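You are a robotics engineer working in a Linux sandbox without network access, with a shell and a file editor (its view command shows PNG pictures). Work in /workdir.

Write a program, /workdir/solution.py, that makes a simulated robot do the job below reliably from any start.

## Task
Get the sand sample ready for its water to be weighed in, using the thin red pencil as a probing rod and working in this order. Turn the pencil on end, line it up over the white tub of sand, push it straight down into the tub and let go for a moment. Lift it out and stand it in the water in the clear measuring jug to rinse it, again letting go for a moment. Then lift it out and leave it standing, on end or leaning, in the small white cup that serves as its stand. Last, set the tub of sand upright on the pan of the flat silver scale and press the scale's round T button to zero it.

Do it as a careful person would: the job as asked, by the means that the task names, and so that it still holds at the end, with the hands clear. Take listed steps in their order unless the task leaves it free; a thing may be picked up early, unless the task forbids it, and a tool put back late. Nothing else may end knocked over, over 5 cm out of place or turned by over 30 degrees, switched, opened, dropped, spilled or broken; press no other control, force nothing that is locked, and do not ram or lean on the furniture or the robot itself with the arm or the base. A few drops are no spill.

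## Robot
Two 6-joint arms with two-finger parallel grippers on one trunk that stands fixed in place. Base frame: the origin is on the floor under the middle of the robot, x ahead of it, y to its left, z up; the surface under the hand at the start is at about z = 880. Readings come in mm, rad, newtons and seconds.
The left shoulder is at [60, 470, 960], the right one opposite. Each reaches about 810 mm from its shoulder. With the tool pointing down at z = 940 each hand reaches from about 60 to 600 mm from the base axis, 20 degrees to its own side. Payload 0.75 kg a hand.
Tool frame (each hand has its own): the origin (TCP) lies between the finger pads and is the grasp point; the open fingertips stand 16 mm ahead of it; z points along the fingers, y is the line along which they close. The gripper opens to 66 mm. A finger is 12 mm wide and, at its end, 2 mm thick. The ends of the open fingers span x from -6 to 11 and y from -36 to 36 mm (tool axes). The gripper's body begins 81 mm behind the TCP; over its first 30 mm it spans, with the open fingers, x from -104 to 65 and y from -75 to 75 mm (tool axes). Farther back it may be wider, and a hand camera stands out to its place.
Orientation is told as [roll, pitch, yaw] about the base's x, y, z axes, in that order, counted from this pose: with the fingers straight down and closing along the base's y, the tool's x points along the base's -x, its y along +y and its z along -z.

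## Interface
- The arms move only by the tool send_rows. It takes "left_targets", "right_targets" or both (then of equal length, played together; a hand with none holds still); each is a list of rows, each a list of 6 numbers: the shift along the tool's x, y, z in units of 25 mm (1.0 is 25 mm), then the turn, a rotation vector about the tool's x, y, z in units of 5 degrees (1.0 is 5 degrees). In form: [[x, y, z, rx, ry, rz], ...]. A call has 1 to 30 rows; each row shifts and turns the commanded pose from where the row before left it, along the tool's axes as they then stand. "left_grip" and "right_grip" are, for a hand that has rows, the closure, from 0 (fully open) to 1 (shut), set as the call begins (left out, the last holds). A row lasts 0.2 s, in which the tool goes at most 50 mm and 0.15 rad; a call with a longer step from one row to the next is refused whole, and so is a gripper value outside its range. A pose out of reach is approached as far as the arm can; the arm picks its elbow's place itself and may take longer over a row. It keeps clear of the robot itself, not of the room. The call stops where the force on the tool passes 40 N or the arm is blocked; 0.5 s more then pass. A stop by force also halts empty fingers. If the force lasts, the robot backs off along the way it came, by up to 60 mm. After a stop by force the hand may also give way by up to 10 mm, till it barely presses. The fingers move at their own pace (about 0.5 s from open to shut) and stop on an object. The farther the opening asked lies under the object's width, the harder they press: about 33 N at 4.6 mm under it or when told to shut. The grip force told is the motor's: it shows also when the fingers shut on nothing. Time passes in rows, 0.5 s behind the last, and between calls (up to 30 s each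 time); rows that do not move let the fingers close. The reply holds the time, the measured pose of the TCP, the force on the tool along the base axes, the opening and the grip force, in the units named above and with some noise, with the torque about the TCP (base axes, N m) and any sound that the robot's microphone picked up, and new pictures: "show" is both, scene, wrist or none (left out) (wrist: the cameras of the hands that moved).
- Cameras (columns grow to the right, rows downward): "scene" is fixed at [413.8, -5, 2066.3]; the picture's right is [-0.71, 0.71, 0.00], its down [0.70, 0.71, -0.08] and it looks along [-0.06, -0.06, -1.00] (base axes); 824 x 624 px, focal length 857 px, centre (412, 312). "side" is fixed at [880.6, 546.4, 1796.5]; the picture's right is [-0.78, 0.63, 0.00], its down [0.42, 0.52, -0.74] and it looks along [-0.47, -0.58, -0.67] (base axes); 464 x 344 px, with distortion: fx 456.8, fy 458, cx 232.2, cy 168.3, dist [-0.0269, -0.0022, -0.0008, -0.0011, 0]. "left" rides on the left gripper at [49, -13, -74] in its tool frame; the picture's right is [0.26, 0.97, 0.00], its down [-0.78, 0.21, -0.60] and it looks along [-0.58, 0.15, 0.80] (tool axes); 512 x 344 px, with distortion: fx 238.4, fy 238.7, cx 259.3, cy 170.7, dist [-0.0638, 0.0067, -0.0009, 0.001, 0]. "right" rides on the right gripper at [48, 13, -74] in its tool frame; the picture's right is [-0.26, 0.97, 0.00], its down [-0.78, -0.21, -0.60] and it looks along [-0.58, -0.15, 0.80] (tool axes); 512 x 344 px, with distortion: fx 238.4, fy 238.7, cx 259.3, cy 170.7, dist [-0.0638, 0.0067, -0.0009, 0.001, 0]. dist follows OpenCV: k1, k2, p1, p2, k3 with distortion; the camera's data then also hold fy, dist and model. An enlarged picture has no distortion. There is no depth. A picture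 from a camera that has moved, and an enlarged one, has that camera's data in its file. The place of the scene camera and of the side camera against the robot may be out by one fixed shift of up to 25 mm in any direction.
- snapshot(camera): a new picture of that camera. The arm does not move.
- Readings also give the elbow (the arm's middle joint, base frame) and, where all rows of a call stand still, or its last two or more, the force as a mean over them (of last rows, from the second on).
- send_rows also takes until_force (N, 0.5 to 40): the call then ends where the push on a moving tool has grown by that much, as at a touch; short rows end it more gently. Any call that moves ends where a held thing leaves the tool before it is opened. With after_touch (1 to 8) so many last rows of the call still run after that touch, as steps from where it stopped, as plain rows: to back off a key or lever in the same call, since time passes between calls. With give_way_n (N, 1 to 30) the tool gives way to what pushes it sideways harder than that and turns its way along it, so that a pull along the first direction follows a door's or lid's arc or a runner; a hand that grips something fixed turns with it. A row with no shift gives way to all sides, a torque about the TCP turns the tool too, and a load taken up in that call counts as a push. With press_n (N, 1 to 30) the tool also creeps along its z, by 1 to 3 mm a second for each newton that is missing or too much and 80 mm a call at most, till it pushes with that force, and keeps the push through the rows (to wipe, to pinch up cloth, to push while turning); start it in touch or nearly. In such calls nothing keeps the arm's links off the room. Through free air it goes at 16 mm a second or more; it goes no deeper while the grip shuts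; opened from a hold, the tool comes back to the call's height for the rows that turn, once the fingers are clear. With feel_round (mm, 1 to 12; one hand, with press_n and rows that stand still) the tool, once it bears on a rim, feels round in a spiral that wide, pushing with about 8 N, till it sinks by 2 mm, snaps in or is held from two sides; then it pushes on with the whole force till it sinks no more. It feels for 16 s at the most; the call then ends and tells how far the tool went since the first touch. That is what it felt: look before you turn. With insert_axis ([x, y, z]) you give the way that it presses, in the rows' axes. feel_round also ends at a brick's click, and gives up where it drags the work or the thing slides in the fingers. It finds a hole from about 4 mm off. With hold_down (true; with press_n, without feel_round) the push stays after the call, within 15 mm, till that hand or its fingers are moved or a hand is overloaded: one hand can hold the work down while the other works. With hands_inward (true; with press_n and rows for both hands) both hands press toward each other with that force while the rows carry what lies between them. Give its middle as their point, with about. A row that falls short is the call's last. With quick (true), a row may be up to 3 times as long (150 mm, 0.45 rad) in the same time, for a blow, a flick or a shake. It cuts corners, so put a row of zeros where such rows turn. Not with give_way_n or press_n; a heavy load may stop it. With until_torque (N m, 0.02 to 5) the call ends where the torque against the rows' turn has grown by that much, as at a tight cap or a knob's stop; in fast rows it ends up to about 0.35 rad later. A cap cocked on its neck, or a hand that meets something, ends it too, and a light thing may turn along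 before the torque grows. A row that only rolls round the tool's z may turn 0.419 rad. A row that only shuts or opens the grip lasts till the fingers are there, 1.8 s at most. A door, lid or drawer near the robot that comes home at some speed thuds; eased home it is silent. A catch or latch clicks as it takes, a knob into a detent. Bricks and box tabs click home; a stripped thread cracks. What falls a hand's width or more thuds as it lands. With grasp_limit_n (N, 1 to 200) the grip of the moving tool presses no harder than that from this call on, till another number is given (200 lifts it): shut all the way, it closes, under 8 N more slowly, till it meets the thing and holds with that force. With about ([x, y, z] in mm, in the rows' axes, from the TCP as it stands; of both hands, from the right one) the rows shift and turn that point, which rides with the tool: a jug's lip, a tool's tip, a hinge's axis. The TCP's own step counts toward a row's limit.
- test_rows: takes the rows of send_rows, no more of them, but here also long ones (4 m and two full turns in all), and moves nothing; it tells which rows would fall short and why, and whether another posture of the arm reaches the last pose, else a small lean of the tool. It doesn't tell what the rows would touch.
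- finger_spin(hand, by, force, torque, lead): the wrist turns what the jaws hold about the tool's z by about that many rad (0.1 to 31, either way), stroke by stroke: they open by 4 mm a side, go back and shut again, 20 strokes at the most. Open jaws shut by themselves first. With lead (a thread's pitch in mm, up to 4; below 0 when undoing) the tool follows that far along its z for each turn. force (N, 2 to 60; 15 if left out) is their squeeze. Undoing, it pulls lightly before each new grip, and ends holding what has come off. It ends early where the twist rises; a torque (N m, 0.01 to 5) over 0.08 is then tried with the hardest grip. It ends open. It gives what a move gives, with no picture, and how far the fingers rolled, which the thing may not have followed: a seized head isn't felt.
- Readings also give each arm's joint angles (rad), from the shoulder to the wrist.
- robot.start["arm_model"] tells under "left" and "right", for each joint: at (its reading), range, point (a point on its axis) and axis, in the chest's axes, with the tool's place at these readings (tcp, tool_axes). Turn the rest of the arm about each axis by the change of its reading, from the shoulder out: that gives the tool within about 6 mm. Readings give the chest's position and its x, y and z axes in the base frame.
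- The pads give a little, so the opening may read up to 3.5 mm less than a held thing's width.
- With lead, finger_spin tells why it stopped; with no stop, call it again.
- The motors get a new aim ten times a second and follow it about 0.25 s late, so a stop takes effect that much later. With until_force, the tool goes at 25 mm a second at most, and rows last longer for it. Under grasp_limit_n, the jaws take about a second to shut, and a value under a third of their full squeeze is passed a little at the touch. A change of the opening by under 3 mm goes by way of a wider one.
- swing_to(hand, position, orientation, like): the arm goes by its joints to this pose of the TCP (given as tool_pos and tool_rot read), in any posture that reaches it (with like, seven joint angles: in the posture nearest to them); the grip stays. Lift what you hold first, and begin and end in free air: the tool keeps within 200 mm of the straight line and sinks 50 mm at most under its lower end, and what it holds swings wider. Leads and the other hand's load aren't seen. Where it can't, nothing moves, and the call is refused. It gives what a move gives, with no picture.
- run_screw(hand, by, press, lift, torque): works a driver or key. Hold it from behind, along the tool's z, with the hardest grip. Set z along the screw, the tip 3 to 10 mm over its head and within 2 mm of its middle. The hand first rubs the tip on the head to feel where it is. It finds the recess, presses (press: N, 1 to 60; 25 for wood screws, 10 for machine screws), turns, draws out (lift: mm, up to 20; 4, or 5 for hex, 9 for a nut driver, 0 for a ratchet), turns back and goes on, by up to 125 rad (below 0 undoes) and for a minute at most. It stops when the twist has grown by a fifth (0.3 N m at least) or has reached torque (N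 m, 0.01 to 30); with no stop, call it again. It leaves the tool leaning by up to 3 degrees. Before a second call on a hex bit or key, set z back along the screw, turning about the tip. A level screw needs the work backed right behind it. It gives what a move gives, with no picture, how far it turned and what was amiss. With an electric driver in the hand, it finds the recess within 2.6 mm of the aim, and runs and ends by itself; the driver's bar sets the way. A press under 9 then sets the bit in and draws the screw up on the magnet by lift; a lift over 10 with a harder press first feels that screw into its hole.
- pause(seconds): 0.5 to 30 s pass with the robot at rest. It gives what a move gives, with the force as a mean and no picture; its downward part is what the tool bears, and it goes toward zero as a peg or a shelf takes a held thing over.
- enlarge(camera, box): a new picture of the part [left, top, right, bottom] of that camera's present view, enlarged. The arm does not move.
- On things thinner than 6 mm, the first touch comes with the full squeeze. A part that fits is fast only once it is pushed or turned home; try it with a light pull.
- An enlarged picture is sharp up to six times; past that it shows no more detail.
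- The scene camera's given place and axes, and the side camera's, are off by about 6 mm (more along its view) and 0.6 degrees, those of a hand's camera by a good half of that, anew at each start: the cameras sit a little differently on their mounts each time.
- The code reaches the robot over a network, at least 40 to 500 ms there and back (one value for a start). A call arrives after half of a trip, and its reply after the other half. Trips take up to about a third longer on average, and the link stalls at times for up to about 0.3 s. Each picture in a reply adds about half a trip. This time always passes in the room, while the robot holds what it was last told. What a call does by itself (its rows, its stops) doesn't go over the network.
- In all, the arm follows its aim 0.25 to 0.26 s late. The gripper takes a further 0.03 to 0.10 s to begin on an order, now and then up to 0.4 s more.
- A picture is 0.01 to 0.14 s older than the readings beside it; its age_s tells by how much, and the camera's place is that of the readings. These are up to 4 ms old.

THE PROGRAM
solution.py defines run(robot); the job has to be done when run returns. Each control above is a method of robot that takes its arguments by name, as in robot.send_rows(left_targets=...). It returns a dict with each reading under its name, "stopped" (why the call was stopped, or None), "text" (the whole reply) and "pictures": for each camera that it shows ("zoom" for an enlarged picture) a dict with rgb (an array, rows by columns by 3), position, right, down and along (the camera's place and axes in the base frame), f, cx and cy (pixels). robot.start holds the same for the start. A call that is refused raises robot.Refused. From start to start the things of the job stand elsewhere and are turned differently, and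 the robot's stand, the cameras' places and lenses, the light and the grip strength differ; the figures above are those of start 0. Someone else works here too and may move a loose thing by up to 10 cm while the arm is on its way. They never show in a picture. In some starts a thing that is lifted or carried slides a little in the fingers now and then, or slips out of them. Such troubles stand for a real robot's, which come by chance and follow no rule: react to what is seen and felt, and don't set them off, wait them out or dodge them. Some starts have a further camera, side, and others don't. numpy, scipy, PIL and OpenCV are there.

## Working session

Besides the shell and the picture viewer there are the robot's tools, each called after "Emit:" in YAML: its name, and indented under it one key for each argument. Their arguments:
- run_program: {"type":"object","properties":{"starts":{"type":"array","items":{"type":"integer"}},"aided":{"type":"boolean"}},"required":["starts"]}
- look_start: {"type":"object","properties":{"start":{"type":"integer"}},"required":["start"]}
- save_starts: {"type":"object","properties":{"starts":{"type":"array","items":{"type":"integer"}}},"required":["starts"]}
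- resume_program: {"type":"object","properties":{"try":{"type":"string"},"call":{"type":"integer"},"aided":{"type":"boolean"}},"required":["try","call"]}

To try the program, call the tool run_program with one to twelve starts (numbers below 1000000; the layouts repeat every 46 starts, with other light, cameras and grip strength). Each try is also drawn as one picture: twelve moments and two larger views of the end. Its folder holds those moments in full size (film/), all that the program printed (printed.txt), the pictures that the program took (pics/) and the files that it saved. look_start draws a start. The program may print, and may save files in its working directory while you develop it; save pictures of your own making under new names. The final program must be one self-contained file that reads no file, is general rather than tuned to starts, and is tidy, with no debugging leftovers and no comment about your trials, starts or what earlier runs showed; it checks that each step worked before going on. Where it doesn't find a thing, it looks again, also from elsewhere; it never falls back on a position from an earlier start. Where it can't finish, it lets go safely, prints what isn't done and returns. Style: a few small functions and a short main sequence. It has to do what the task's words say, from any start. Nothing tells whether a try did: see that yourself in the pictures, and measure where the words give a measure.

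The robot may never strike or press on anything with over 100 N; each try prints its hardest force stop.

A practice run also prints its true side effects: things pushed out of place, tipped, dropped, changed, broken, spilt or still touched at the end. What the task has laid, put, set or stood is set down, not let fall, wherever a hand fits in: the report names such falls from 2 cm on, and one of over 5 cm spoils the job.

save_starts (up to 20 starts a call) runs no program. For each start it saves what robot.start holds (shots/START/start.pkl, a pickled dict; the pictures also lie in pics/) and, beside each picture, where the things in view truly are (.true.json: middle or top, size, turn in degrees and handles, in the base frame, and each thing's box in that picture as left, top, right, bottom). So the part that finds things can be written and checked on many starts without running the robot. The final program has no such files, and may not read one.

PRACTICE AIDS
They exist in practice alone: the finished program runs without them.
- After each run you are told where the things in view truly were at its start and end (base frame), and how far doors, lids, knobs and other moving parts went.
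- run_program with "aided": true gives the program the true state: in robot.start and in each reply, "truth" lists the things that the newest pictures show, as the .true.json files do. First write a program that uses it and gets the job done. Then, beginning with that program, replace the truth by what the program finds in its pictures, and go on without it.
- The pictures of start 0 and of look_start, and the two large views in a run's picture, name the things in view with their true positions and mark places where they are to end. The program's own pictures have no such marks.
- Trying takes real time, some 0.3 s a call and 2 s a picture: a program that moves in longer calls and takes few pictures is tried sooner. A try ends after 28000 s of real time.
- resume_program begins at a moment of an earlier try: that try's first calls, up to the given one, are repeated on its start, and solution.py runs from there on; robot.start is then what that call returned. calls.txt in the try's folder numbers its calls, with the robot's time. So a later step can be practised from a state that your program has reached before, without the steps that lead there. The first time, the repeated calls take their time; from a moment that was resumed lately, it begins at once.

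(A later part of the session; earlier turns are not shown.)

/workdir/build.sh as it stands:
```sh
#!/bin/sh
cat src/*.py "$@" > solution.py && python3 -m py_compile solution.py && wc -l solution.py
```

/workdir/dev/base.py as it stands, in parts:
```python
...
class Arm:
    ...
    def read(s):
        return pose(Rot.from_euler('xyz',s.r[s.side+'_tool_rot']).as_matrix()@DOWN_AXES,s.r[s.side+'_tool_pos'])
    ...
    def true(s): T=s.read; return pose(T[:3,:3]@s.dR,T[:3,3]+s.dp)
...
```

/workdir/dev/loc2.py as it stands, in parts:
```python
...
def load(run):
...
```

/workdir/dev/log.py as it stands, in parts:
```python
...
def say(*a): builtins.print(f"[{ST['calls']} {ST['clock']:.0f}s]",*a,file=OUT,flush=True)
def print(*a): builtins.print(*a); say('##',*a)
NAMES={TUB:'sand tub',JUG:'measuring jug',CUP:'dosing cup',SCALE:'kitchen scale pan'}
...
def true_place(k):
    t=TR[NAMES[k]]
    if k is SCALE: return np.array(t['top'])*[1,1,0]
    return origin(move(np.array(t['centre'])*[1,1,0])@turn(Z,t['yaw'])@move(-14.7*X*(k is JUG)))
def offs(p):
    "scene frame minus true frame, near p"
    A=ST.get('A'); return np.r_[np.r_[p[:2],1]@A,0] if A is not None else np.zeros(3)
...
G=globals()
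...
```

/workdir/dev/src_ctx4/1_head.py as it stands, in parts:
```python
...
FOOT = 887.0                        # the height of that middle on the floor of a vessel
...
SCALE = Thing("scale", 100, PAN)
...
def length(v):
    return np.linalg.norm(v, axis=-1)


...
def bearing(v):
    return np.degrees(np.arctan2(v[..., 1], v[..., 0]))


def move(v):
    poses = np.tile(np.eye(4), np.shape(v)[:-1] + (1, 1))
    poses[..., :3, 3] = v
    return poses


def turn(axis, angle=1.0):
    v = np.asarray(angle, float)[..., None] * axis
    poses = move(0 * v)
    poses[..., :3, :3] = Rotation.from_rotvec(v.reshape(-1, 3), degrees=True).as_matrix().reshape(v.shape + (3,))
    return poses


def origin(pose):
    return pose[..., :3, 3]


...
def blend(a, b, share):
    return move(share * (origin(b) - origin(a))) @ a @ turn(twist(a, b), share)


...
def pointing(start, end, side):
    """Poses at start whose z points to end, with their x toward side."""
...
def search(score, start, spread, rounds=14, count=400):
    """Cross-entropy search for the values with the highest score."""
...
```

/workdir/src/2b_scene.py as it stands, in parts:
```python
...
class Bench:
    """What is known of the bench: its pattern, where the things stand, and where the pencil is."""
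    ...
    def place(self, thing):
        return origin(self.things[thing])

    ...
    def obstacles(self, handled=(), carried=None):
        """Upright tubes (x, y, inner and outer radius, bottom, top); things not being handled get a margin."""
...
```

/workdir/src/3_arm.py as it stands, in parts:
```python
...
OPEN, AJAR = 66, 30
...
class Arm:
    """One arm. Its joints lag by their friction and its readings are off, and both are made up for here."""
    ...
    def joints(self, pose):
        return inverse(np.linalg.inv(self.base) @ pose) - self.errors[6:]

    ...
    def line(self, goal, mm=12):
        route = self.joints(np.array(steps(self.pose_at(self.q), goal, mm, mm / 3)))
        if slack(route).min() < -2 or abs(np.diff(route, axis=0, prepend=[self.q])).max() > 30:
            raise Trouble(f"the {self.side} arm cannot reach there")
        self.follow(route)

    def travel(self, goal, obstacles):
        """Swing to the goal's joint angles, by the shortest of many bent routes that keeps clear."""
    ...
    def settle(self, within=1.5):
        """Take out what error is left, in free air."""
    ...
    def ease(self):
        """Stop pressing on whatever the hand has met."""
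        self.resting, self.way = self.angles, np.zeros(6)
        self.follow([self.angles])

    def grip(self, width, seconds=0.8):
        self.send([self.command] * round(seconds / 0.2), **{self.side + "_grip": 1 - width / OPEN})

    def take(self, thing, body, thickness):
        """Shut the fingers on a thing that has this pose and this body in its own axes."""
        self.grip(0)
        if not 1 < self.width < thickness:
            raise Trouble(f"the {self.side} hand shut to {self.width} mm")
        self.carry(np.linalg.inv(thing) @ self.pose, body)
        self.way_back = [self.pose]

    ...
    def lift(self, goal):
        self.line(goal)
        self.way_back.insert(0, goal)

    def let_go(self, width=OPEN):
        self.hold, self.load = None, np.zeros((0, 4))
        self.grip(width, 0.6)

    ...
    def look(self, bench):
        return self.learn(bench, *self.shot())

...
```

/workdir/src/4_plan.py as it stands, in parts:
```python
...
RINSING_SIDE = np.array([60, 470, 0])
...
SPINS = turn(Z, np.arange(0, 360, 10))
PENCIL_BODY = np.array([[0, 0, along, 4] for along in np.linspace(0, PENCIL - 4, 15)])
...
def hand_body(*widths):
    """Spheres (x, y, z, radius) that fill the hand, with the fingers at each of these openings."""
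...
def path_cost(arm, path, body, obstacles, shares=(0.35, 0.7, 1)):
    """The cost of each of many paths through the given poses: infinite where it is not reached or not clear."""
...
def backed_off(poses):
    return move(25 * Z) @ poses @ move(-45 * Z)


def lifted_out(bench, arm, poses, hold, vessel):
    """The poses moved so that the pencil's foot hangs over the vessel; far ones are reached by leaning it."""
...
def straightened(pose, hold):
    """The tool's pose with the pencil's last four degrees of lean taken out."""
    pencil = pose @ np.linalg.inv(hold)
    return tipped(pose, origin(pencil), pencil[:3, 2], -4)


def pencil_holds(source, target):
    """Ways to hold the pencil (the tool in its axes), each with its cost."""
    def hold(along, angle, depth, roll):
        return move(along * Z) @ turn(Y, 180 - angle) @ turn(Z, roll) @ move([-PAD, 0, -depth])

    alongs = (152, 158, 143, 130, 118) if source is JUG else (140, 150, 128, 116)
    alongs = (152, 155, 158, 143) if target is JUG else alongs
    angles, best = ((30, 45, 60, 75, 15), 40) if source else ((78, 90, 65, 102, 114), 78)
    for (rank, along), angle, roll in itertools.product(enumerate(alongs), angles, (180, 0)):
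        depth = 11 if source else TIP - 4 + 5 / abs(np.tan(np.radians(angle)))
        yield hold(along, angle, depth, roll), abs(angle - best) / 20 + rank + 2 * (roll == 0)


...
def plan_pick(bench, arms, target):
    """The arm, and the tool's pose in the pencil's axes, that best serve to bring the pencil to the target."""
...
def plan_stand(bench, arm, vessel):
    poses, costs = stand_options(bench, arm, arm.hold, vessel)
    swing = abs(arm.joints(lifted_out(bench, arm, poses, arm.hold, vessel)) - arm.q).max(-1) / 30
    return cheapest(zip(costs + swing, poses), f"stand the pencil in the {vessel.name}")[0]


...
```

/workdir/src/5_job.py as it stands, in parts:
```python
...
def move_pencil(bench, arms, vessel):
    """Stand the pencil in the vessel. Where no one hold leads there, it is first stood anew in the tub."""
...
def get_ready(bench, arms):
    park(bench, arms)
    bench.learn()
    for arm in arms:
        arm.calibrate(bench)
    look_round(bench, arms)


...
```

```bash
cd /workdir; for d in runs/022_* runs/023_* runs/025_*; do echo -n "$d: "; grep -E "STAND jug|ease at.*lean|Done: rinsing|fit_pencil" $d/out.txt | awk '/STAND jug/{s=$0; f=1} f&&/ease at/{e=$0} /fit_pencil/{l=$0} /Done: rinsing/{sub(/.* az /,"plan az ",s); sub(/.*short/,"short",e); sub(/F \[[^]]*\]/,"",e); sub(/.*c\[/,"c[",l); print s, "|", e, "||", l; exit}' | sed 's/  */ /g'; done; python3 -c "
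import json;d=json.load(open('shots/0/pics/000_scene.true.json'));print([x for x in (d if isinstance(d,list) else d['things']) if x['name'] in('pencil','measuring jug')])"
```

```text
runs/022_start2: plan az 112 | short [-0. -1.2 3.2] c[562.7 237.6 969.5] lean 12 az 114 | err [ 0.3 -0. 0.5] true lean 9 az 113 lo 884 || c[559.5 236.1 967.6] lean 12 az 136 | err [ 1.1 0.5 -0.4] true lean 6 az 130 lo 883
runs/023_start10: plan az -170 | short [0.5 0.3 8.5] c[604.8 120.5 974.9] lean 13 az -172 | err [-0.5 -0. 5.9] true lean 9 az -169 lo 884 || c[606.3 119. 968.5] lean 12 az -167 | err [ 1. 0.5 -0.5] true lean 6 az -161 lo 883
runs/023_start11: plan az -145 | short [1.4 1.7 2.7] c[496. 226.7 969.1] lean 12 az -145 | err [0.8 0.9 0.1] true lean 6 az -142 lo 883 || c[496.4 228.8 968.1] lean 12 az -142 | err [1.2 1.9 0.1] true lean 6 az -141 lo 883
runs/023_start12: plan az -166 | short [0. 1.3 1.4] c[616.4 167.3 967.8] lean 12 az -166 | err [-0.5 1.6 -1.2] true lean 11 az -169 lo 884 || c[616.8 168. 967.7] lean 12 az -163 | err [-0.1 1.2 -0.3] true lean 9 az -168 lo 883
runs/023_start3: plan az -161 | short [1.8 1. 1.9] c[554.7 251.7 968.3] lean 12 az -161 | err [ 0.8 1.9 -0.7] true lean 9 az -159 lo 884 || c[554.6 252.1 967.6] lean 11 az -156 | err [-0.2 1.3 -1.4] true lean 6 az -160 lo 883
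runs/023_start4: plan az -163 | short [ 0.2 -0.8 1.1] c[604.5 212.5 967.5] lean 13 az -164 | err [ 1.3 0.9 -3.5] true lean 9 az -160 lo 886 || c[603.1 211.8 968.7] lean 12 az -158 | err [-1. 0.1 0.7] true lean 9 az -160 lo 883
runs/023_start5: plan az -167 | short [1.6 2.9 4.4] c[549.9 197.3 970.6] lean 12 az -167 | err [3.2 1.3 1.6] true lean 6 az -164 lo 884 || c[548.4 190.9 968. ] lean 11 az -163 | err [ 0.7 -3.1 -1. ] true lean 6 az -151 lo 883
runs/023_start6: plan az 121 | short [ 0. -0.8 1.9] c[570.2 325.8 968.2] lean 12 az 123 | err [-0.9 1.6 0.2] true lean 6 az 121 lo 883 || c[570.3 324.9 967.4] lean 13 az 120 | err [-0.7 0.7 -0.6] true lean 9 az 121 lo 883
runs/023_start8: plan az -170 | short [2.6 0.8 1.6] c[578.3 145.8 967.7] lean 12 az -168 | err [ 0.7 0.4 -1.3] true lean 9 az -169 lo 884 || c[578.9 147.5 968.2] lean 13 az -168 | err [2.3 1.1 0.2] true lean 9 az -169 lo 883
runs/025_start13: plan az 94 | short [ 1.2 -1.2 1.9] c[517. 293.5 968.2] lean 12 az 95 | err [-0.8 -0.2 -0.8] true lean 6 az 93 lo 884 || c[516.6 294.3 968.1] lean 11 az 94 | err [-1.2 1.6 -0.9] true lean 6 az 93 lo 883
runs/025_start14: plan az 112 | short [-1.6 -3.5 1.4] c[567.7 224.6 967.8] lean 13 az 112 | err [ 3.6 1.4 -2.2] true lean 9 az 110 lo 885 || c[566.8 225. 968.2] lean 11 az 117 | err [1.7 2.8 0.2] true lean 9 az 111 lo 883
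runs/025_start15: plan az -149 | short [0.4 2.3 1.8] c[470. 198.6 968.1] lean 12 az -149 | err [ 1.2 -1.6 -0.9] true lean 9 az -145 lo 884 || c[503.6 219.4 954.6] lean 35 az -138 | err [ 2. 1.1 -0.4] true lean 33 az -137 lo 882
runs/025_start16: plan az -168 | short [ 2.2 -0.5 4.9] c[481.8 216.4 971.3] lean 13 az -169 | err [ 1.6 0.4 -1.7] true lean 9 az -168 lo 888 || c[480.7 223.9 968. ] lean 14 az -145 | err [-1.4 7.9 -0. ] true lean 9 az -166 lo 883
runs/025_start17: plan az 138 | short [-0.5 0.4 2.2] c[559.6 288.8 968.4] lean 12 az 139 | err [ 1.9 -0.6 -0.6] true lean 6 az 138 lo 884 || c[598.9 267.3 952.2] lean 36 az -28 | err [-5.2 0.3 0.2] true lean 36 az -21 lo 882
runs/025_start18: plan az -162 | short [1.3 0.7 1.4] c[568. 237.8 967.6] lean 12 az -162 | err [ 1.3 0.8 -1.4] true lean 9 az -159 lo 884 || c[565.6 236.6 967.6] lean 10 az -157 | err [-1.1 -0.3 -1.4] true lean 6 az -159 lo 883
runs/025_start19: plan az -154 | short [1.6 0.5 2. ] c[641.8 301.1 968.3] lean 12 az -152 | err [-0.8 0.3 -0.7] true lean 6 az -149 lo 883 || c[641.1 303.4 967.9] lean 12 az -144 | err [-1.5 1.6 -0.1] true lean 6 az -149 lo 883
runs/025_start20: plan az 113 | short [ 2.1 -1.8 3. ] c[555.5 251.1 969.2] lean 12 az 114 | err [ 0.7 0.2 -0.8] true lean 6 az 115 lo 884 || c[555.9 250.8 968.1] lean 12 az 115 | err [ 0.1 -0. -0.9] true lean 6 az 114 lo 883
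runs/025_start21: plan az -168 | short [3.7 0.9 3.3] c[628.2 144.1 969.6] lean 12 az -169 | err [ 1.1 1.1 -0.4] true lean 9 az -169 lo 885 || c[627. 145. 968.4] lean 11 az -171 | err [-1. 1. 0.4] true lean 9 az -172 lo 883
runs/025_start22: plan az -164 | short [1.9 2.8 1.6] c[667.4 170.9 967.9] lean 12 az -163 | err [ 1.1 -0.2 -1.1] true lean 9 az -158 lo 884 || c[705.7 170.4 954.4] lean 36 az -37 | err [-0.5 1.8 -0.6] true lean 32 az -36 lo 882
[{'name': 'pencil', 'centre': [292.0, 98.0, 884.0], 'size': [172.0, 8.0, 8.0], 'yaw': -2.0, 'tilt': 9, 'foot_top_z': [879.0, 888.0], 'box': [472, 320, 565, 408]}, {'name': 'measuring jug', 'centre': [506.0, 158.0, 952.0], 'size': [173.0, 120.0, 145.0], 'yaw': -153.0, 'tilt': 0, 'foot_top_z': [880.0, 1025.0], 'handles': [[434.0, 122.0, 960.0]], 'box': [390, 448, 490, 593]}]
```

```bash
cd /workdir; cp -r src dev/src_ctx5
python3 - <<'E'
import re
s=open('src/4_plan.py').read()
s=s.replace('''    alongs = (152, 158, 143, 130, 118) if source is JUG else (140, 150, 128, 116)''','''    alongs = (152, 158, 143, 130, 118) if source is JUG else (140, 150, 128, 116)''')
s=s.replace("((30, 45, 60, 75, 15), 40)","((30, 45, 60, 75, 15, 90), 40)")
open('src/4_plan.py','w').write(s)
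E
cat > dev/exp7.py <<'E'

def true_pose(bench):
    t=TR['pencil']; c=np.array(t['centre'],float); c=c+offs(c); lo,hi=t['foot_top_z']; u=origin(turn(Z,t['yaw']+180)@move(X)); j=true_place(JUG); j=j+offs(j)
    if hi>1040:
        ls=np.arange(2,30,.1); lean=ls[abs(length((c+np.outer(np.tan(np.radians(ls))*(1025-c[2]),u)-j)[:,:2])-53.5).argmin()]
    else: lean=np.degrees(np.arccos(np.clip((hi-lo-8)/164,0,1)))
    d=u*np.sin(np.radians(lean))+Z*np.cos(np.radians(lean)); foot=c-82*d; foot[2]=FOOT
    return pointing(foot,foot+d,-Z),lean,(foot-j)@u
PAR={}
def options(bench, arm, hold, vessel):
    middle = bench.place(vessel) + FOOT * Z
    toward = bearing(RINSING_SIDE - middle) + np.arange(-80, 81, 20)+PAR['jit']
    toward = toward[np.cos(np.radians(toward - bearing(bench.things[JUG][:3, 0]))) > -0.5]
    offsets = np.array([PAR['d']])[:, None]
    leans = PAR['extra'] + np.degrees(np.arctan2(vessel.radius - 6 - offsets, vessel.rim - FOOT))
    pencils = move(middle) @ turn(Z, toward) @ move(offsets[..., None] * X) @ turn(Y, leans)
    poses = (pencils[..., None, :, :] @ SPINS @ hold).reshape(-1, 4, 4)
    path = [backed_off(poses), poses]
    return poses, path_cost(arm, path, hand_body(6, 18, AJAR), bench.obstacles([vessel, bench.pencil_in])) + 5 * abs(poses[:, 2, 1])
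def _run(robot):
    bench, arms = Bench(robot), [Arm(robot, side) for side in ("left", "right")]
    get_ready(bench,arms); move_pencil(bench,arms,TUB); move_pencil(bench,arms,JUG)
    G['stand_options']=options; rng=np.random.default_rng(int(abs(bench.place(JUG)[0])*10)); first=True; arm=arms[0]
    def jug(): j=true_place(JUG); bench.things[JUG]=move(j+offs(j))@turn(Z,TR[NAMES[JUG]]['yaw'])
    for k in range(COUNT):
        var=VARIANTS[(k+int(bench.place(SCALE)[0]))%len(VARIANTS)]; PAR.update(zip(('d','extra','dz','stage'),var),jit=rng.uniform(-10,10))
        try:
            jug(); bench.pencil,_,_=true_pose(bench); bench.pencil_in=JUG
            arm,hold=plan_pick(bench,arms[:1],JUG)
            arm.travel(arm.joints(backed_off(bench.pencil @ hold)), bench.obstacles())
            if k%8==0: arm.look(bench)
            arm.grip(AJAR,.2); arm.line(blend(backed_off(bench.pencil @ hold), bench.pencil @ hold, 0.65)); arm.line(bench.pencil@hold,5); arm.settle(1)
            arm.take(bench.pencil, PENCIL_BODY, 8); bench.pencil_in=None
            arm.lift(lifted_out(bench, arm, arm.pose, arm.hold, JUG)); jug()
            err=rng.normal(size=3)*[1.5,1.5,1]; goal=move(err)@plan_stand(bench,arm,JUG); straight=straightened(goal,arm.hold)
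            arm.travel(arm.joints(lifted_out(bench,arm,straight,arm.hold,JUG)),bench.obstacles([JUG]))
            j0=true_place(JUG); arm.line(move(8*Z)@straight); arm.settle()
            arm.line(move(PAR['dz']*Z)@straight,4); arm.line(move(PAR['dz']*Z)@goal,4); arm.ease()
            t=dict(TR['pencil']); j1=true_place(JUG); az0=t['yaw']; P=goal@np.linalg.inv(arm.hold)
            if PAR['stage']: arm.let_go(PAR['stage'])
            arm.let_go(AJAR); arm.line(backed_off(arm.pose),25); arm.grip(AJAR,1.4)
            _,lean,d=true_pose(bench)
            say('T',var,'lo',t['foot_top_z'][0],'push %.0f'%length(j1-j0),'lean %.0f d %.0f'%(lean,d),'daz %.0f'%((TR['pencil']['yaw']-az0+180)%360-180),'dc %.0f'%length(np.subtract(t['centre'],TR['pencil']['centre'])),'rel %.0f'%((az0-TR[NAMES[JUG]]['yaw'])%360-180),'ytilt %.2f'%goal[2,1])
        except Trouble as e:
            say('T',var,'TROUBLE',e)
            if 'no clear way to take' in str(e): return
            with suppress(Trouble): arm.let_go(AJAR); arm.line(move(60*Z)@arm.pose); arm.grip(AJAR,2)
            if TR['pencil']['foot_top_z'][1]<1000: return
COUNT=32
VARIANTS=[(d,e,dz,st) for d in (27,15) for e,dz in ((1,-1),(-1.2,0)) for st in (0,11)]
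E
LC_ALL=C ./build.sh dev/log.py dev/exp7.py
```

```text
1240 solution.py
```

Emit:
run_program:
  starts: [15,11,13,20]
  aided: true

```text
start 15: the program ran to its end; ended at 1153 s after 626 calls; force stops 0; side effects: none; picture: runs/026_start15/film.png
truly, at the start (base frame, mm): pencil middle [294.0, 217.0, 884.0], turned 72.0 degrees; sand tub middle [289.0, -8.0, 923.0], turned -29.0 degrees; measuring jug middle [526.0, 213.0, 952.0], turned -63.0 degrees; dosing cup middle [489.0, 22.0, 923.0], turned -104.0 degrees; kitchen scale pan top [572.0, -130.0, 898.0], turned -90.0 degrees; kitchen scale tare button middle [467.0, -195.0, 899.0], slid to -0.0 (shut 0.0, open 2.0); mixer switch middle [566.0, 460.0, 1157.0], turned to -60.0 degrees (shut -60.0, open 60.0); gauging trowel middle [330.0, -755.0, 908.0], turned -90.0 degrees; belt start button middle [554.0, -556.0, 943.0], slid to -0.0 (shut 0.0, open 4.0); marker pen middle [274.0, -230.0, 889.0], turned -90.0 degrees; belt stop button middle [554.0, -622.0, 943.0], slid to -0.0 (shut 0.0, open 4.0); mixer paddle middle [640.0, 460.0, 977.0], turned to -0.0 degrees (shut 0.0, open 360.0); belt direction switch middle [617.0, -556.0, 944.0], turned to -35.0 degrees (shut -35.0, open 35.0); mixing bowl middle [640.0, 460.0, 965.0], turned -90.0 degrees; belt speed switch middle [617.0, -622.0, 944.0], turned to -35.0 degrees (shut -35.0, open 35.0); mixer head middle [725.0, 460.0, 1180.0], slid to 0.0 (shut 0.0, open 170.0)
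truly, at the end (base frame, mm): pencil middle [471.0, 209.0, 969.0], turned 6.0 degrees; sand tub middle [289.0, -8.0, 923.0], turned -29.0 degrees; measuring jug middle [517.0, 201.0, 952.0], turned -75.0 degrees; dosing cup middle [489.0, 22.0, 923.0], turned -104.0 degrees; kitchen scale pan top [572.0, -130.0, 898.0], turned -90.0 degrees; kitchen scale tare button middle [467.0, -195.0, 899.0], slid to -0.0 (shut 0.0, open 2.0); mixer switch middle [566.0, 460.0, 1157.0], turned to -60.0 degrees (shut -60.0, open 60.0); gauging trowel middle [330.0, -755.0, 908.0], turned -90.0 degrees; marker pen middle [274.0, -230.0, 889.0], turned -90.0 degrees; belt start button middle [554.0, -556.0, 943.0], slid to -0.0 (shut 0.0, open 4.0); mixer paddle middle [640.0, 460.0, 977.0], turned to -0.0 degrees (shut 0.0, open 360.0); mixing bowl middle [640.0, 460.0, 965.0], turned -90.0 degrees; belt stop button middle [554.0, -622.0, 943.0], slid to -0.0 (shut 0.0, open 4.0); kitchen scale middle [554.0, -130.0, 889.0], turned -90.0 degrees; belt direction switch middle [617.0, -556.0, 944.0], turned to -35.0 degrees (shut -35.0, open 35.0); mixer head middle [725.0, 460.0, 1180.0], slid to 0.0 (shut 0.0, open 170.0)
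truly, parts that move: kitchen scale tare button slides from 0 (shut) to 2 (open) mm: -0 at the start, -0 to -0 on the way, -0 at the end; mixer switch turns from -60 (shut) to 60 (open) degrees: -60 at the start, -60 to -60 on the way, -60 at the end; belt start button slides from 0 (shut) to 4 (open) mm: -0 at the start, -0 to -0 on the way, -0 at the end; belt stop button slides from 0 (shut) to 4 (open) mm: -0 at the start, -0 to -0 on the way, -0 at the end; mixer paddle turns from 0 (shut) to 360 (open) degrees: -0 at the start, -0 to -0 on the way, -0 at the end; belt direction switch turns from -35 (shut) to 35 (open) degrees: -35 at the start, -35 to -35 on the way, -35 at the end; belt speed switch turns from -35 (shut) to 35 (open) degrees: -35 at the start, -35 to -35 on the way, -35 at the end; mixer head slides from 0 (shut) to 170 (open) mm: 0 at the start, 0 to 0 on the way, 0 at the end

start 11: the program ran to its end; ended at 1148 s after 634 calls; force stops 0; side effects: none; picture: runs/026_start11/film.png
truly, at the start (base frame, mm): pencil middle [294.0, 156.0, 884.0], turned -156.0 degrees; sand tub middle [320.0, -60.0, 923.0], turned -97.0 degrees; measuring jug middle [557.0, 249.0, 952.0], turned -35.0 degrees; dosing cup middle [516.0, 44.0, 923.0], turned 31.0 degrees; kitchen scale pan top [577.0, -130.0, 898.0], turned -90.0 degrees; kitchen scale tare button middle [472.0, -195.0, 899.0], slid to -0.0 (shut 0.0, open 2.0); mixer switch middle [566.0, 460.0, 1157.0], turned to -60.0 degrees (shut -60.0, open 60.0); belt start button middle [554.0, -556.0, 943.0], slid to -0.0 (shut 0.0, open 4.0); gauging trowel middle [330.0, -755.0, 908.0], turned -90.0 degrees; marker pen middle [279.0, -230.0, 889.0], turned -90.0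 degrees; belt stop button middle [554.0, -622.0, 943.0], slid to -0.0 (shut 0.0, open 4.0); mixer paddle middle [640.0, 460.0, 977.0], turned to -0.0 degrees (shut 0.0, open 360.0); belt direction switch middle [617.0, -556.0, 944.0], turned to -35.0 degrees (shut -35.0, open 35.0); mixing bowl middle [640.0, 460.0, 965.0], turned -90.0 degrees; belt speed switch middle [617.0, -622.0, 944.0], turned to -35.0 degrees (shut -35.0, open 35.0); mixer head middle [725.0, 460.0, 1180.0], slid to 0.0 (shut 0.0, open 170.0)
truly, at the end (base frame, mm): pencil middle [509.0, 229.0, 969.0], turned 27.0 degrees; sand tub middle [320.0, -60.0, 923.0], turned -97.0 degrees; measuring jug middle [555.0, 242.0, 952.0], turned -41.0 degrees; dosing cup middle [516.0, 44.0, 923.0], turned 31.0 degrees; kitchen scale pan top [577.0, -130.0, 898.0], turned -90.0 degrees; kitchen scale tare button middle [472.0, -195.0, 899.0], slid to -0.0 (shut 0.0, open 2.0); mixer switch middle [566.0, 460.0, 1157.0], turned to -60.0 degrees (shut -60.0, open 60.0); mixer paddle middle [640.0, 460.0, 977.0], turned to -0.0 degrees (shut 0.0, open 360.0); gauging trowel middle [330.0, -755.0, 908.0], turned -90.0 degrees; mixing bowl middle [640.0, 460.0, 965.0], turned -90.0 degrees; marker pen middle [279.0, -230.0, 889.0], turned -90.0 degrees; belt start button middle [554.0, -556.0, 943.0], slid to -0.0 (shut 0.0, open 4.0); belt stop button middle [554.0, -622.0, 943.0], slid to -0.0 (shut 0.0, open 4.0); mixer head middle [725.0, 460.0, 1180.0], slid to 0.0 (shut 0.0, open 170.0); kitchen scale middle [559.0, -130.0, 889.0], turned -90.0 degrees; belt direction switch middle [617.0, -556.0, 944.0], turned to -35.0 degrees (shut -35.0, open 35.0)
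truly, parts that move: kitchen scale tare button slides from 0 (shut) to 2 (open) mm: -0 at the start, -0 to -0 on the way, -0 at the end; mixer switch turns from -60 (shut) to 60 (open) degrees: -60 at the start, -60 to -60 on the way, -60 at the end; belt start button slides from 0 (shut) to 4 (open) mm: -0 at the start, -0 to -0 on the way, -0 at the end; belt stop button slides from 0 (shut) to 4 (open) mm: -0 at the start, -0 to -0 on the way, -0 at the end; mixer paddle turns from 0 (shut) to 360 (open) degrees: -0 at the start, -0 to -0 on the way, -0 at the end; belt direction switch turns from -35 (shut) to 35 (open) degrees: -35 at the start, -35 to -35 on the way, -35 at the end; belt speed switch turns from -35 (shut) to 35 (open) degrees: -35 at the start, -35 to -35 on the way, -35 at the end; mixer head slides from 0 (shut) to 170 (open) mm: 0 at the start, 0 to 0 on the way, 0 at the end

start 13: the program ran to its end; ended at 1067 s after 685 calls; force stops 1, the hardest at 40 N; side effects: none; picture: runs/026_start13/film.png
truly, at the start (base frame, mm): pencil middle [300.0, 233.0, 884.0], turned 35.0 degrees; sand tub middle [410.0, -47.0, 923.0], turned -89.0 degrees; measuring jug middle [543.0, 234.0, 952.0], turned -14.0 degrees; dosing cup middle [587.0, 96.0, 923.0], turned 118.0 degrees; kitchen scale pan top [628.0, -96.0, 898.0], turned -90.0 degrees; kitchen scale tare button middle [523.0, -161.0, 899.0], slid to -0.0 (shut 0.0, open 2.0); mixer switch middle [566.0, 460.0, 1157.0], turned to -60.0 degrees (shut -60.0, open 60.0); belt start button middle [554.0, -556.0, 943.0], slid to -0.0 (shut 0.0, open 4.0); gauging trowel middle [330.0, -755.0, 908.0], turned -90.0 degrees; belt stop button middle [554.0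, -622.0, 943.0], slid to -0.0 (shut 0.0, open 4.0); marker pen middle [330.0, -196.0, 889.0], turned -90.0 degrees; mixer paddle middle [640.0, 460.0, 977.0], turned to -0.0 degrees (shut 0.0, open 360.0); belt direction switch middle [617.0, -556.0, 944.0], turned to -35.0 degrees (shut -35.0, open 35.0); mixing bowl middle [640.0, 460.0, 965.0], turned -90.0 degrees; belt speed switch middle [617.0, -622.0, 944.0], turned to -35.0 degrees (shut -35.0, open 35.0); mixer head middle [725.0, 460.0, 1180.0], slid to 0.0 (shut 0.0, open 170.0)
truly, at the end (base frame, mm): pencil middle [523.0, 289.0, 969.0], turned -58.0 degrees; sand tub middle [410.0, -47.0, 923.0], turned -88.0 degrees; measuring jug middle [549.0, 246.0, 952.0], turned -4.0 degrees; dosing cup middle [587.0, 96.0, 923.0], turned 118.0 degrees; kitchen scale pan top [628.0, -96.0, 898.0], turned -90.0 degrees; kitchen scale tare button middle [523.0, -161.0, 899.0], slid to -0.0 (shut 0.0, open 2.0); mixer switch middle [566.0, 460.0, 1177.0], turned to -60.0 degrees (shut -60.0, open 60.0); mixer paddle middle [640.0, 460.0, 997.0], turned to -0.0 degrees (shut 0.0, open 360.0); mixing bowl middle [640.0, 460.0, 965.0], turned -90.0 degrees; mixer head middle [725.0, 460.0, 1200.0], slid to 19.6 (shut 0.0, open 170.0); gauging trowel middle [330.0, -755.0, 908.0], turned -90.0 degrees; belt start button middle [554.0, -556.0, 943.0], slid to -0.0 (shut 0.0, open 4.0); belt stop button middle [554.0, -622.0, 943.0], slid to -0.0 (shut 0.0, open 4.0); marker pen middle [330.0, -196.0, 889.0], turned -90.0 degrees; mortar mixer plug middle [896.0, 280.0, 995.0], turned -90.0 degrees; belt direction switch middle [617.0, -556.0, 944.0], turned to -35.0 degrees (shut -35.0, open 35.0)
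truly, parts that move: kitchen scale tare button slides from 0 (shut) to 2 (open) mm: -0 at the start, -0 to -0 on the way, -0 at the end; mixer switch turns from -60 (shut) to 60 (open) degrees: -60 at the start, -60 to -60 on the way, -60 at the end; belt start button slides from 0 (shut) to 4 (open) mm: -0 at the start, -0 to -0 on the way, -0 at the end; belt stop button slides from 0 (shut) to 4 (open) mm: -0 at the start, -0 to -0 on the way, -0 at the end; mixer paddle turns from 0 (shut) to 360 (open) degrees: -0 at the start, -0 to -0 on the way, -0 at the end; belt direction switch turns from -35 (shut) to 35 (open) degrees: -35 at the start, -35 to -35 on the way, -35 at the end; belt speed switch turns from -35 (shut) to 35 (open) degrees: -35 at the start, -35 to -35 on the way, -35 at the end; mixer head slides from 0 (shut) to 170 (open) mm: 0 at the start, 0 to 19.6 on the way, 19.6 at the end

start 20: the program ran to its end; ended at 1035 s after 580 calls; force stops 0; side effects: none; picture: runs/026_start20/film.png
truly, at the start (base frame, mm): pencil middle [331.0, 108.0, 884.0], turned 71.0 degrees; sand tub middle [351.0, -98.0, 923.0], turned 145.0 degrees; measuring jug middle [543.0, 203.0, 952.0], turned -143.0 degrees; dosing cup middle [452.0, 30.0, 923.0], turned -90.0 degrees; kitchen scale pan top [590.0, -180.0, 898.0], turned -90.0 degrees; kitchen scale tare button middle [485.0, -245.0, 899.0], slid to -0.0 (shut 0.0, open 2.0); mixer switch middle [616.0, 410.0, 1157.0], turned to -60.0 degrees (shut -60.0, open 60.0); marker pen middle [292.0, -280.0, 889.0], turned -90.0 degrees; gauging trowel middle [380.0, -805.0, 908.0], turned -90.0 degrees; belt start button middle [604.0, -606.0, 943.0], slid to -0.0 (shut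 0.0, open 4.0); belt stop button middle [604.0, -672.0, 943.0], slid to -0.0 (shut 0.0, open 4.0); mixer paddle middle [690.0, 410.0, 977.0], turned to -0.0 degrees (shut 0.0, open 360.0); belt direction switch middle [667.0, -606.0, 944.0], turned to -35.0 degrees (shut -35.0, open 35.0); mixing bowl middle [690.0, 410.0, 965.0], turned -90.0 degrees
truly, at the end (base frame, mm): pencil middle [561.0, 238.0, 952.0], turned -135.0 degrees; sand tub middle [351.0, -98.0, 923.0], turned 145.0 degrees; measuring jug middle [552.0, 213.0, 952.0], turned -127.0 degrees; dosing cup middle [452.0, 30.0, 923.0], turned -90.0 degrees; kitchen scale pan top [590.0, -180.0, 898.0], turned -90.0 degrees; kitchen scale tare button middle [485.0, -245.0, 899.0], slid to -0.0 (shut 0.0, open 2.0); mixer switch middle [616.0, 410.0, 1157.0], turned to -60.0 degrees (shut -60.0, open 60.0); marker pen middle [292.0, -280.0, 889.0], turned -90.0 degrees; mixer paddle middle [690.0, 410.0, 977.0], turned to -0.0 degrees (shut 0.0, open 360.0); mixing bowl middle [690.0, 410.0, 965.0], turned -90.0 degrees; gauging trowel middle [380.0, -805.0, 908.0], turned -90.0 degrees; mixer head middle [775.0, 410.0, 1180.0], slid to 0.0 (shut 0.0, open 170.0); belt start button middle [604.0, -606.0, 943.0], slid to -0.0 (shut 0.0, open 4.0); belt stop button middle [604.0, -672.0, 943.0], slid to -0.0 (shut 0.0, open 4.0); kitchen scale middle [572.0, -180.0, 889.0], turned -90.0 degrees
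truly, parts that move: kitchen scale tare button slides from 0 (shut) to 2 (open) mm: -0 at the start, -0 to -0 on the way, -0 at the end; mixer switch turns from -60 (shut) to 60 (open) degrees: -60 at the start, -60 to -60 on the way, -60 at the end; belt start button slides from 0 (shut) to 4 (open) mm: -0 at the start, -0 to -0 on the way, -0 at the end; belt stop button slides from 0 (shut) to 4 (open) mm: -0 at the start, -0 to -0 on the way, -0 at the end; mixer paddle turns from 0 (shut) to 360 (open) degrees: -0 at the start, -0 to -0 on the way, -0 at the end; belt direction switch turns from -35 (shut) to 35 (open) degrees: -35 at the start, -35 to -35 on the way, -35 at the end; mixer head slides from 0 (shut) to 170 (open) mm: 0 at the start, 0 to 0 on the way, 0 at the end; top tool chest drawer slides from 0 (shut) to 375 (open) mm: 0 at the start, 0 to 0 on the way, 0 at the end
```

```bash
cd /workdir; for s in 15 11 13 20; do echo "== $s"; grep -E "\] T |STOP|truth moved mixer" runs/026_start$s/out.txt | sed 's/^\[\([0-9]*\) [0-9]*s\]/\1/' | cut -c1-130; done > dev/t.txt; python3 - <<'E'
import re,collections
R=collections.defaultdict(list)
for l in open('/workdir/dev/t.txt'):
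    m=re.search(r'T (\(.*?\)) lo (\S+) push (\S+) lean (\S+) d (\S+) daz (\S+) dc (\S+) rel (\S+)',l)
    if m: R[m[1]].append(f"{'!!' if float(m[4])>26 else ''}l{m[4]}/a{m[6]}/p{m[3]}")
    else: print(l.strip())
for k in sorted(R): print(k,' '.join(R[k]))
E
```

```text
== 15
== 11
== 13
198    STOP stopped in row 4 (left hand): the force on the tool passed its limit at 40 N (the readings are from after the stop); t
198 T (15, -1.2, 0, 11) TROUBLE the left arm stopped: stopped in row 4 (left hand): the force on the tool passed its limit at 40 N
200    truth moved mixer switch [566.0, 460.0, 1157.0] -> [566.0, 460.0, 1176.0]
200    truth moved mixer paddle [640.0, 460.0, 977.0] -> [640.0, 460.0, 996.0]
200    truth moved mixer head [725.0, 460.0, 1180.0] -> [725.0, 460.0, 1199.0]
== 20
580 T (15, 1, -1, 11) TROUBLE there is no clear way to take the pencil to the jug
(15, -1.2, 0, 0) l15/a0/p0 l12/a-4/p0 l16/a-1/p0 l14/a4/p0 l16/a-2/p0 l16/a-2/p0 l15/a1/p0 l15/a-1/p0 l16/a-1/p0 l16/a0/p0 l18/a1/p0 l15/a1/p0 l16/a1/p0 l16/a1/p0 l18/a-1/p0
(15, -1.2, 0, 11) l13/a1/p0 l16/a-2/p0 l18/a-2/p0 l11/a0/p0 l16/a1/p0 l17/a-1/p0 l16/a0/p0 l15/a1/p0 l15/a1/p0 l19/a-2/p0 l15/a1/p0 l13/a0/p0 l16/a0/p0 l17/a-1/p0
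(15, 1, -1, 0) l17/a0/p0 l15/a12/p1 l16/a-6/p1 l15/a15/p1 l18/a-1/p0 l17/a0/p1 l17/a2/p1 l15/a7/p1 l17/a-2/p1 l17/a0/p0 l18/a1/p0 l17/a0/p0 l17/a0/p0 l13/a-3/p1 l18/a0/p1 !!l37/a-147/p2
(15, 1, -1, 11) l16/a0/p0 l18/a0/p1 l17/a0/p2 l17/a0/p0 l17/a-2/p0 l16/a0/p1 l17/a0/p0 l16/a0/p1 l16/a-2/p1 l17/a-1/p0 l16/a0/p0 l18/a1/p0 l17/a1/p2 l16/a-2/p1 l16/a1/p0
(27, -1.2, 0, 0) l12/a-4/p0 l11/a1/p0 l12/a10/p0 l12/a10/p0 l13/a9/p0 l11/a-3/p0 l10/a1/p0 l12/a-3/p0 l11/a-3/p0 l12/a0/p0 l12/a-6/p0 l10/a-2/p0 l9/a9/p0 l10/a8/p0 l12/a9/p0
(27, -1.2, 0, 11) l12/a-4/p0 l11/a0/p0 l11/a2/p0 l11/a-2/p0 l10/a3/p0 l13/a-1/p0 l11/a0/p0 l12/a0/p0 l11/a-3/p0 l13/a3/p0 l13/a2/p0 l11/a-1/p0 l11/a4/p0 l12/a1/p0 l12/a-1/p0 l10/a1/p0
(27, 1, -1, 0) l11/a22/p3 l12/a0/p0 l13/a1/p1 l12/a0/p1 l12/a0/p0 l12/a-1/p1 l12/a0/p0 l12/a0/p1 l13/a0/p0 l12/a-23/p1 l12/a-3/p4 !!l33/a-136/p4 l12/a-1/p4 l12/a0/p2 l11/a-2/p1
(27, 1, -1, 11) l11/a-3/p1 l10/a-2/p2 l10/a0/p0 l11/a-1/p1 l12/a-1/p0 l11/a0/p0 l11/a-1/p0 l12/a-1/p0 l12/a-1/p0 l14/a-2/p2 l12/a0/p0 l10/a4/p0 l12/a2/p0 l12/a0/p0 l13/a0/p2
```

```bash
cd /workdir; grep -E "^\[(18[5-9]|19[0-9]|20[0-3]) " runs/026_start13/out.txt | cut -c1-330; ls runs/026_start13/film; python3 - <<'E'
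import json
d=json.load(open('shots/13/pics/000_scene.true.json'))
for n in (13,20,0,5):
  import glob
  seen=set()
  for f in glob.glob(f'shots/{n}/pics/*.true.json'):
    for x in json.load(open(f)):
        if 'mix' in x['name'] and x['name'] not in seen: seen.add(x['name']); print(n,{k:v for k,v in x.items() if k!='box'})
E
```

```text
[185 325s]   grip left 0 -> 6.5 tcp [ 511.5  319.7 1042.8]
[185 325s]   hold [-3.4 -0.1 16. ] al 45 ytilt -0.1 w 6.5
[186 328s] STAND jug tilt 59 q [  1. -65.  83. -66.  70. -80.] az 101
[189 334s]   settle [ 0.5 -0.3 -0.8] w 6.5
[191 337s]   ease at [ 506.6  317.2 1045.3] short [1.3 0.7 2.1] F [3.7, -1.4, 6.1] c[512.7 288.2 967.6] lean 15 az 102 | err [-0.1  0.5 -2.4] true lean 11 az 102 lo 885
[193 339s]   grip left 30 -> 30.4 tcp [ 506.5  317.8 1045.1]
[195 342s]   grip left 30 -> 30.4 tcp [ 499.7  356.5 1093.3]
[195 342s] T (15, -1.2, 0, 0) lo 885.0 push 0 lean 16 d 14 daz -1 dc 3 rel 116 ytilt -0.00
[195 342s] PICK for jug left al 45 u s159 tilt 60
[197 345s]   grip left 30 -> 30.4 tcp [ 501.3  358.7 1086.7]
[198 346s]    STOP stopped in row 4 (left hand): the force on the tool passed its limit at 40 N (the readings are from after the stop); the commanded pose is now the measured one
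[198 346s] T (15, -1.2, 0, 11) TROUBLE the left arm stopped: stopped in row 4 (left hand): the force on the tool passed its limit at 40 N (the readings are from after the stop); the commanded pose is now the measured one
[199 347s]   grip left 30 -> 30.4 tcp [ 503.9  355.6 1081.1]
[200 347s]    truth moved mixer switch [566.0, 460.0, 1157.0] -> [566.0, 460.0, 1176.0]
[200 347s]    truth moved mixer paddle [640.0, 460.0, 977.0] -> [640.0, 460.0, 996.0]
[200 347s]    truth moved mixer head [725.0, 460.0, 1180.0] -> [725.0, 460.0, 1199.0]
[201 352s]   grip left 30 -> 30.4 tcp [ 501.9  351.6 1142.9]
[201 352s] PICK for jug left al 45 u s159 tilt 60
[203 354s]   grip left 30 -> 30.4 tcp [ 498.9  357.6 1091. ]
00_0s.png
01_42s.png
02_89s.png
03_129s.png
04_190s.png
05_270s.png
06_337s.png
07_464s.png
08_636s.png
09_785s.png
10_918s.png
11_1067s.pngTraceback (most recent call last):
  File "<stdin>", line 8, in <module>
TypeError: string indices must be integers, not 'str'
```

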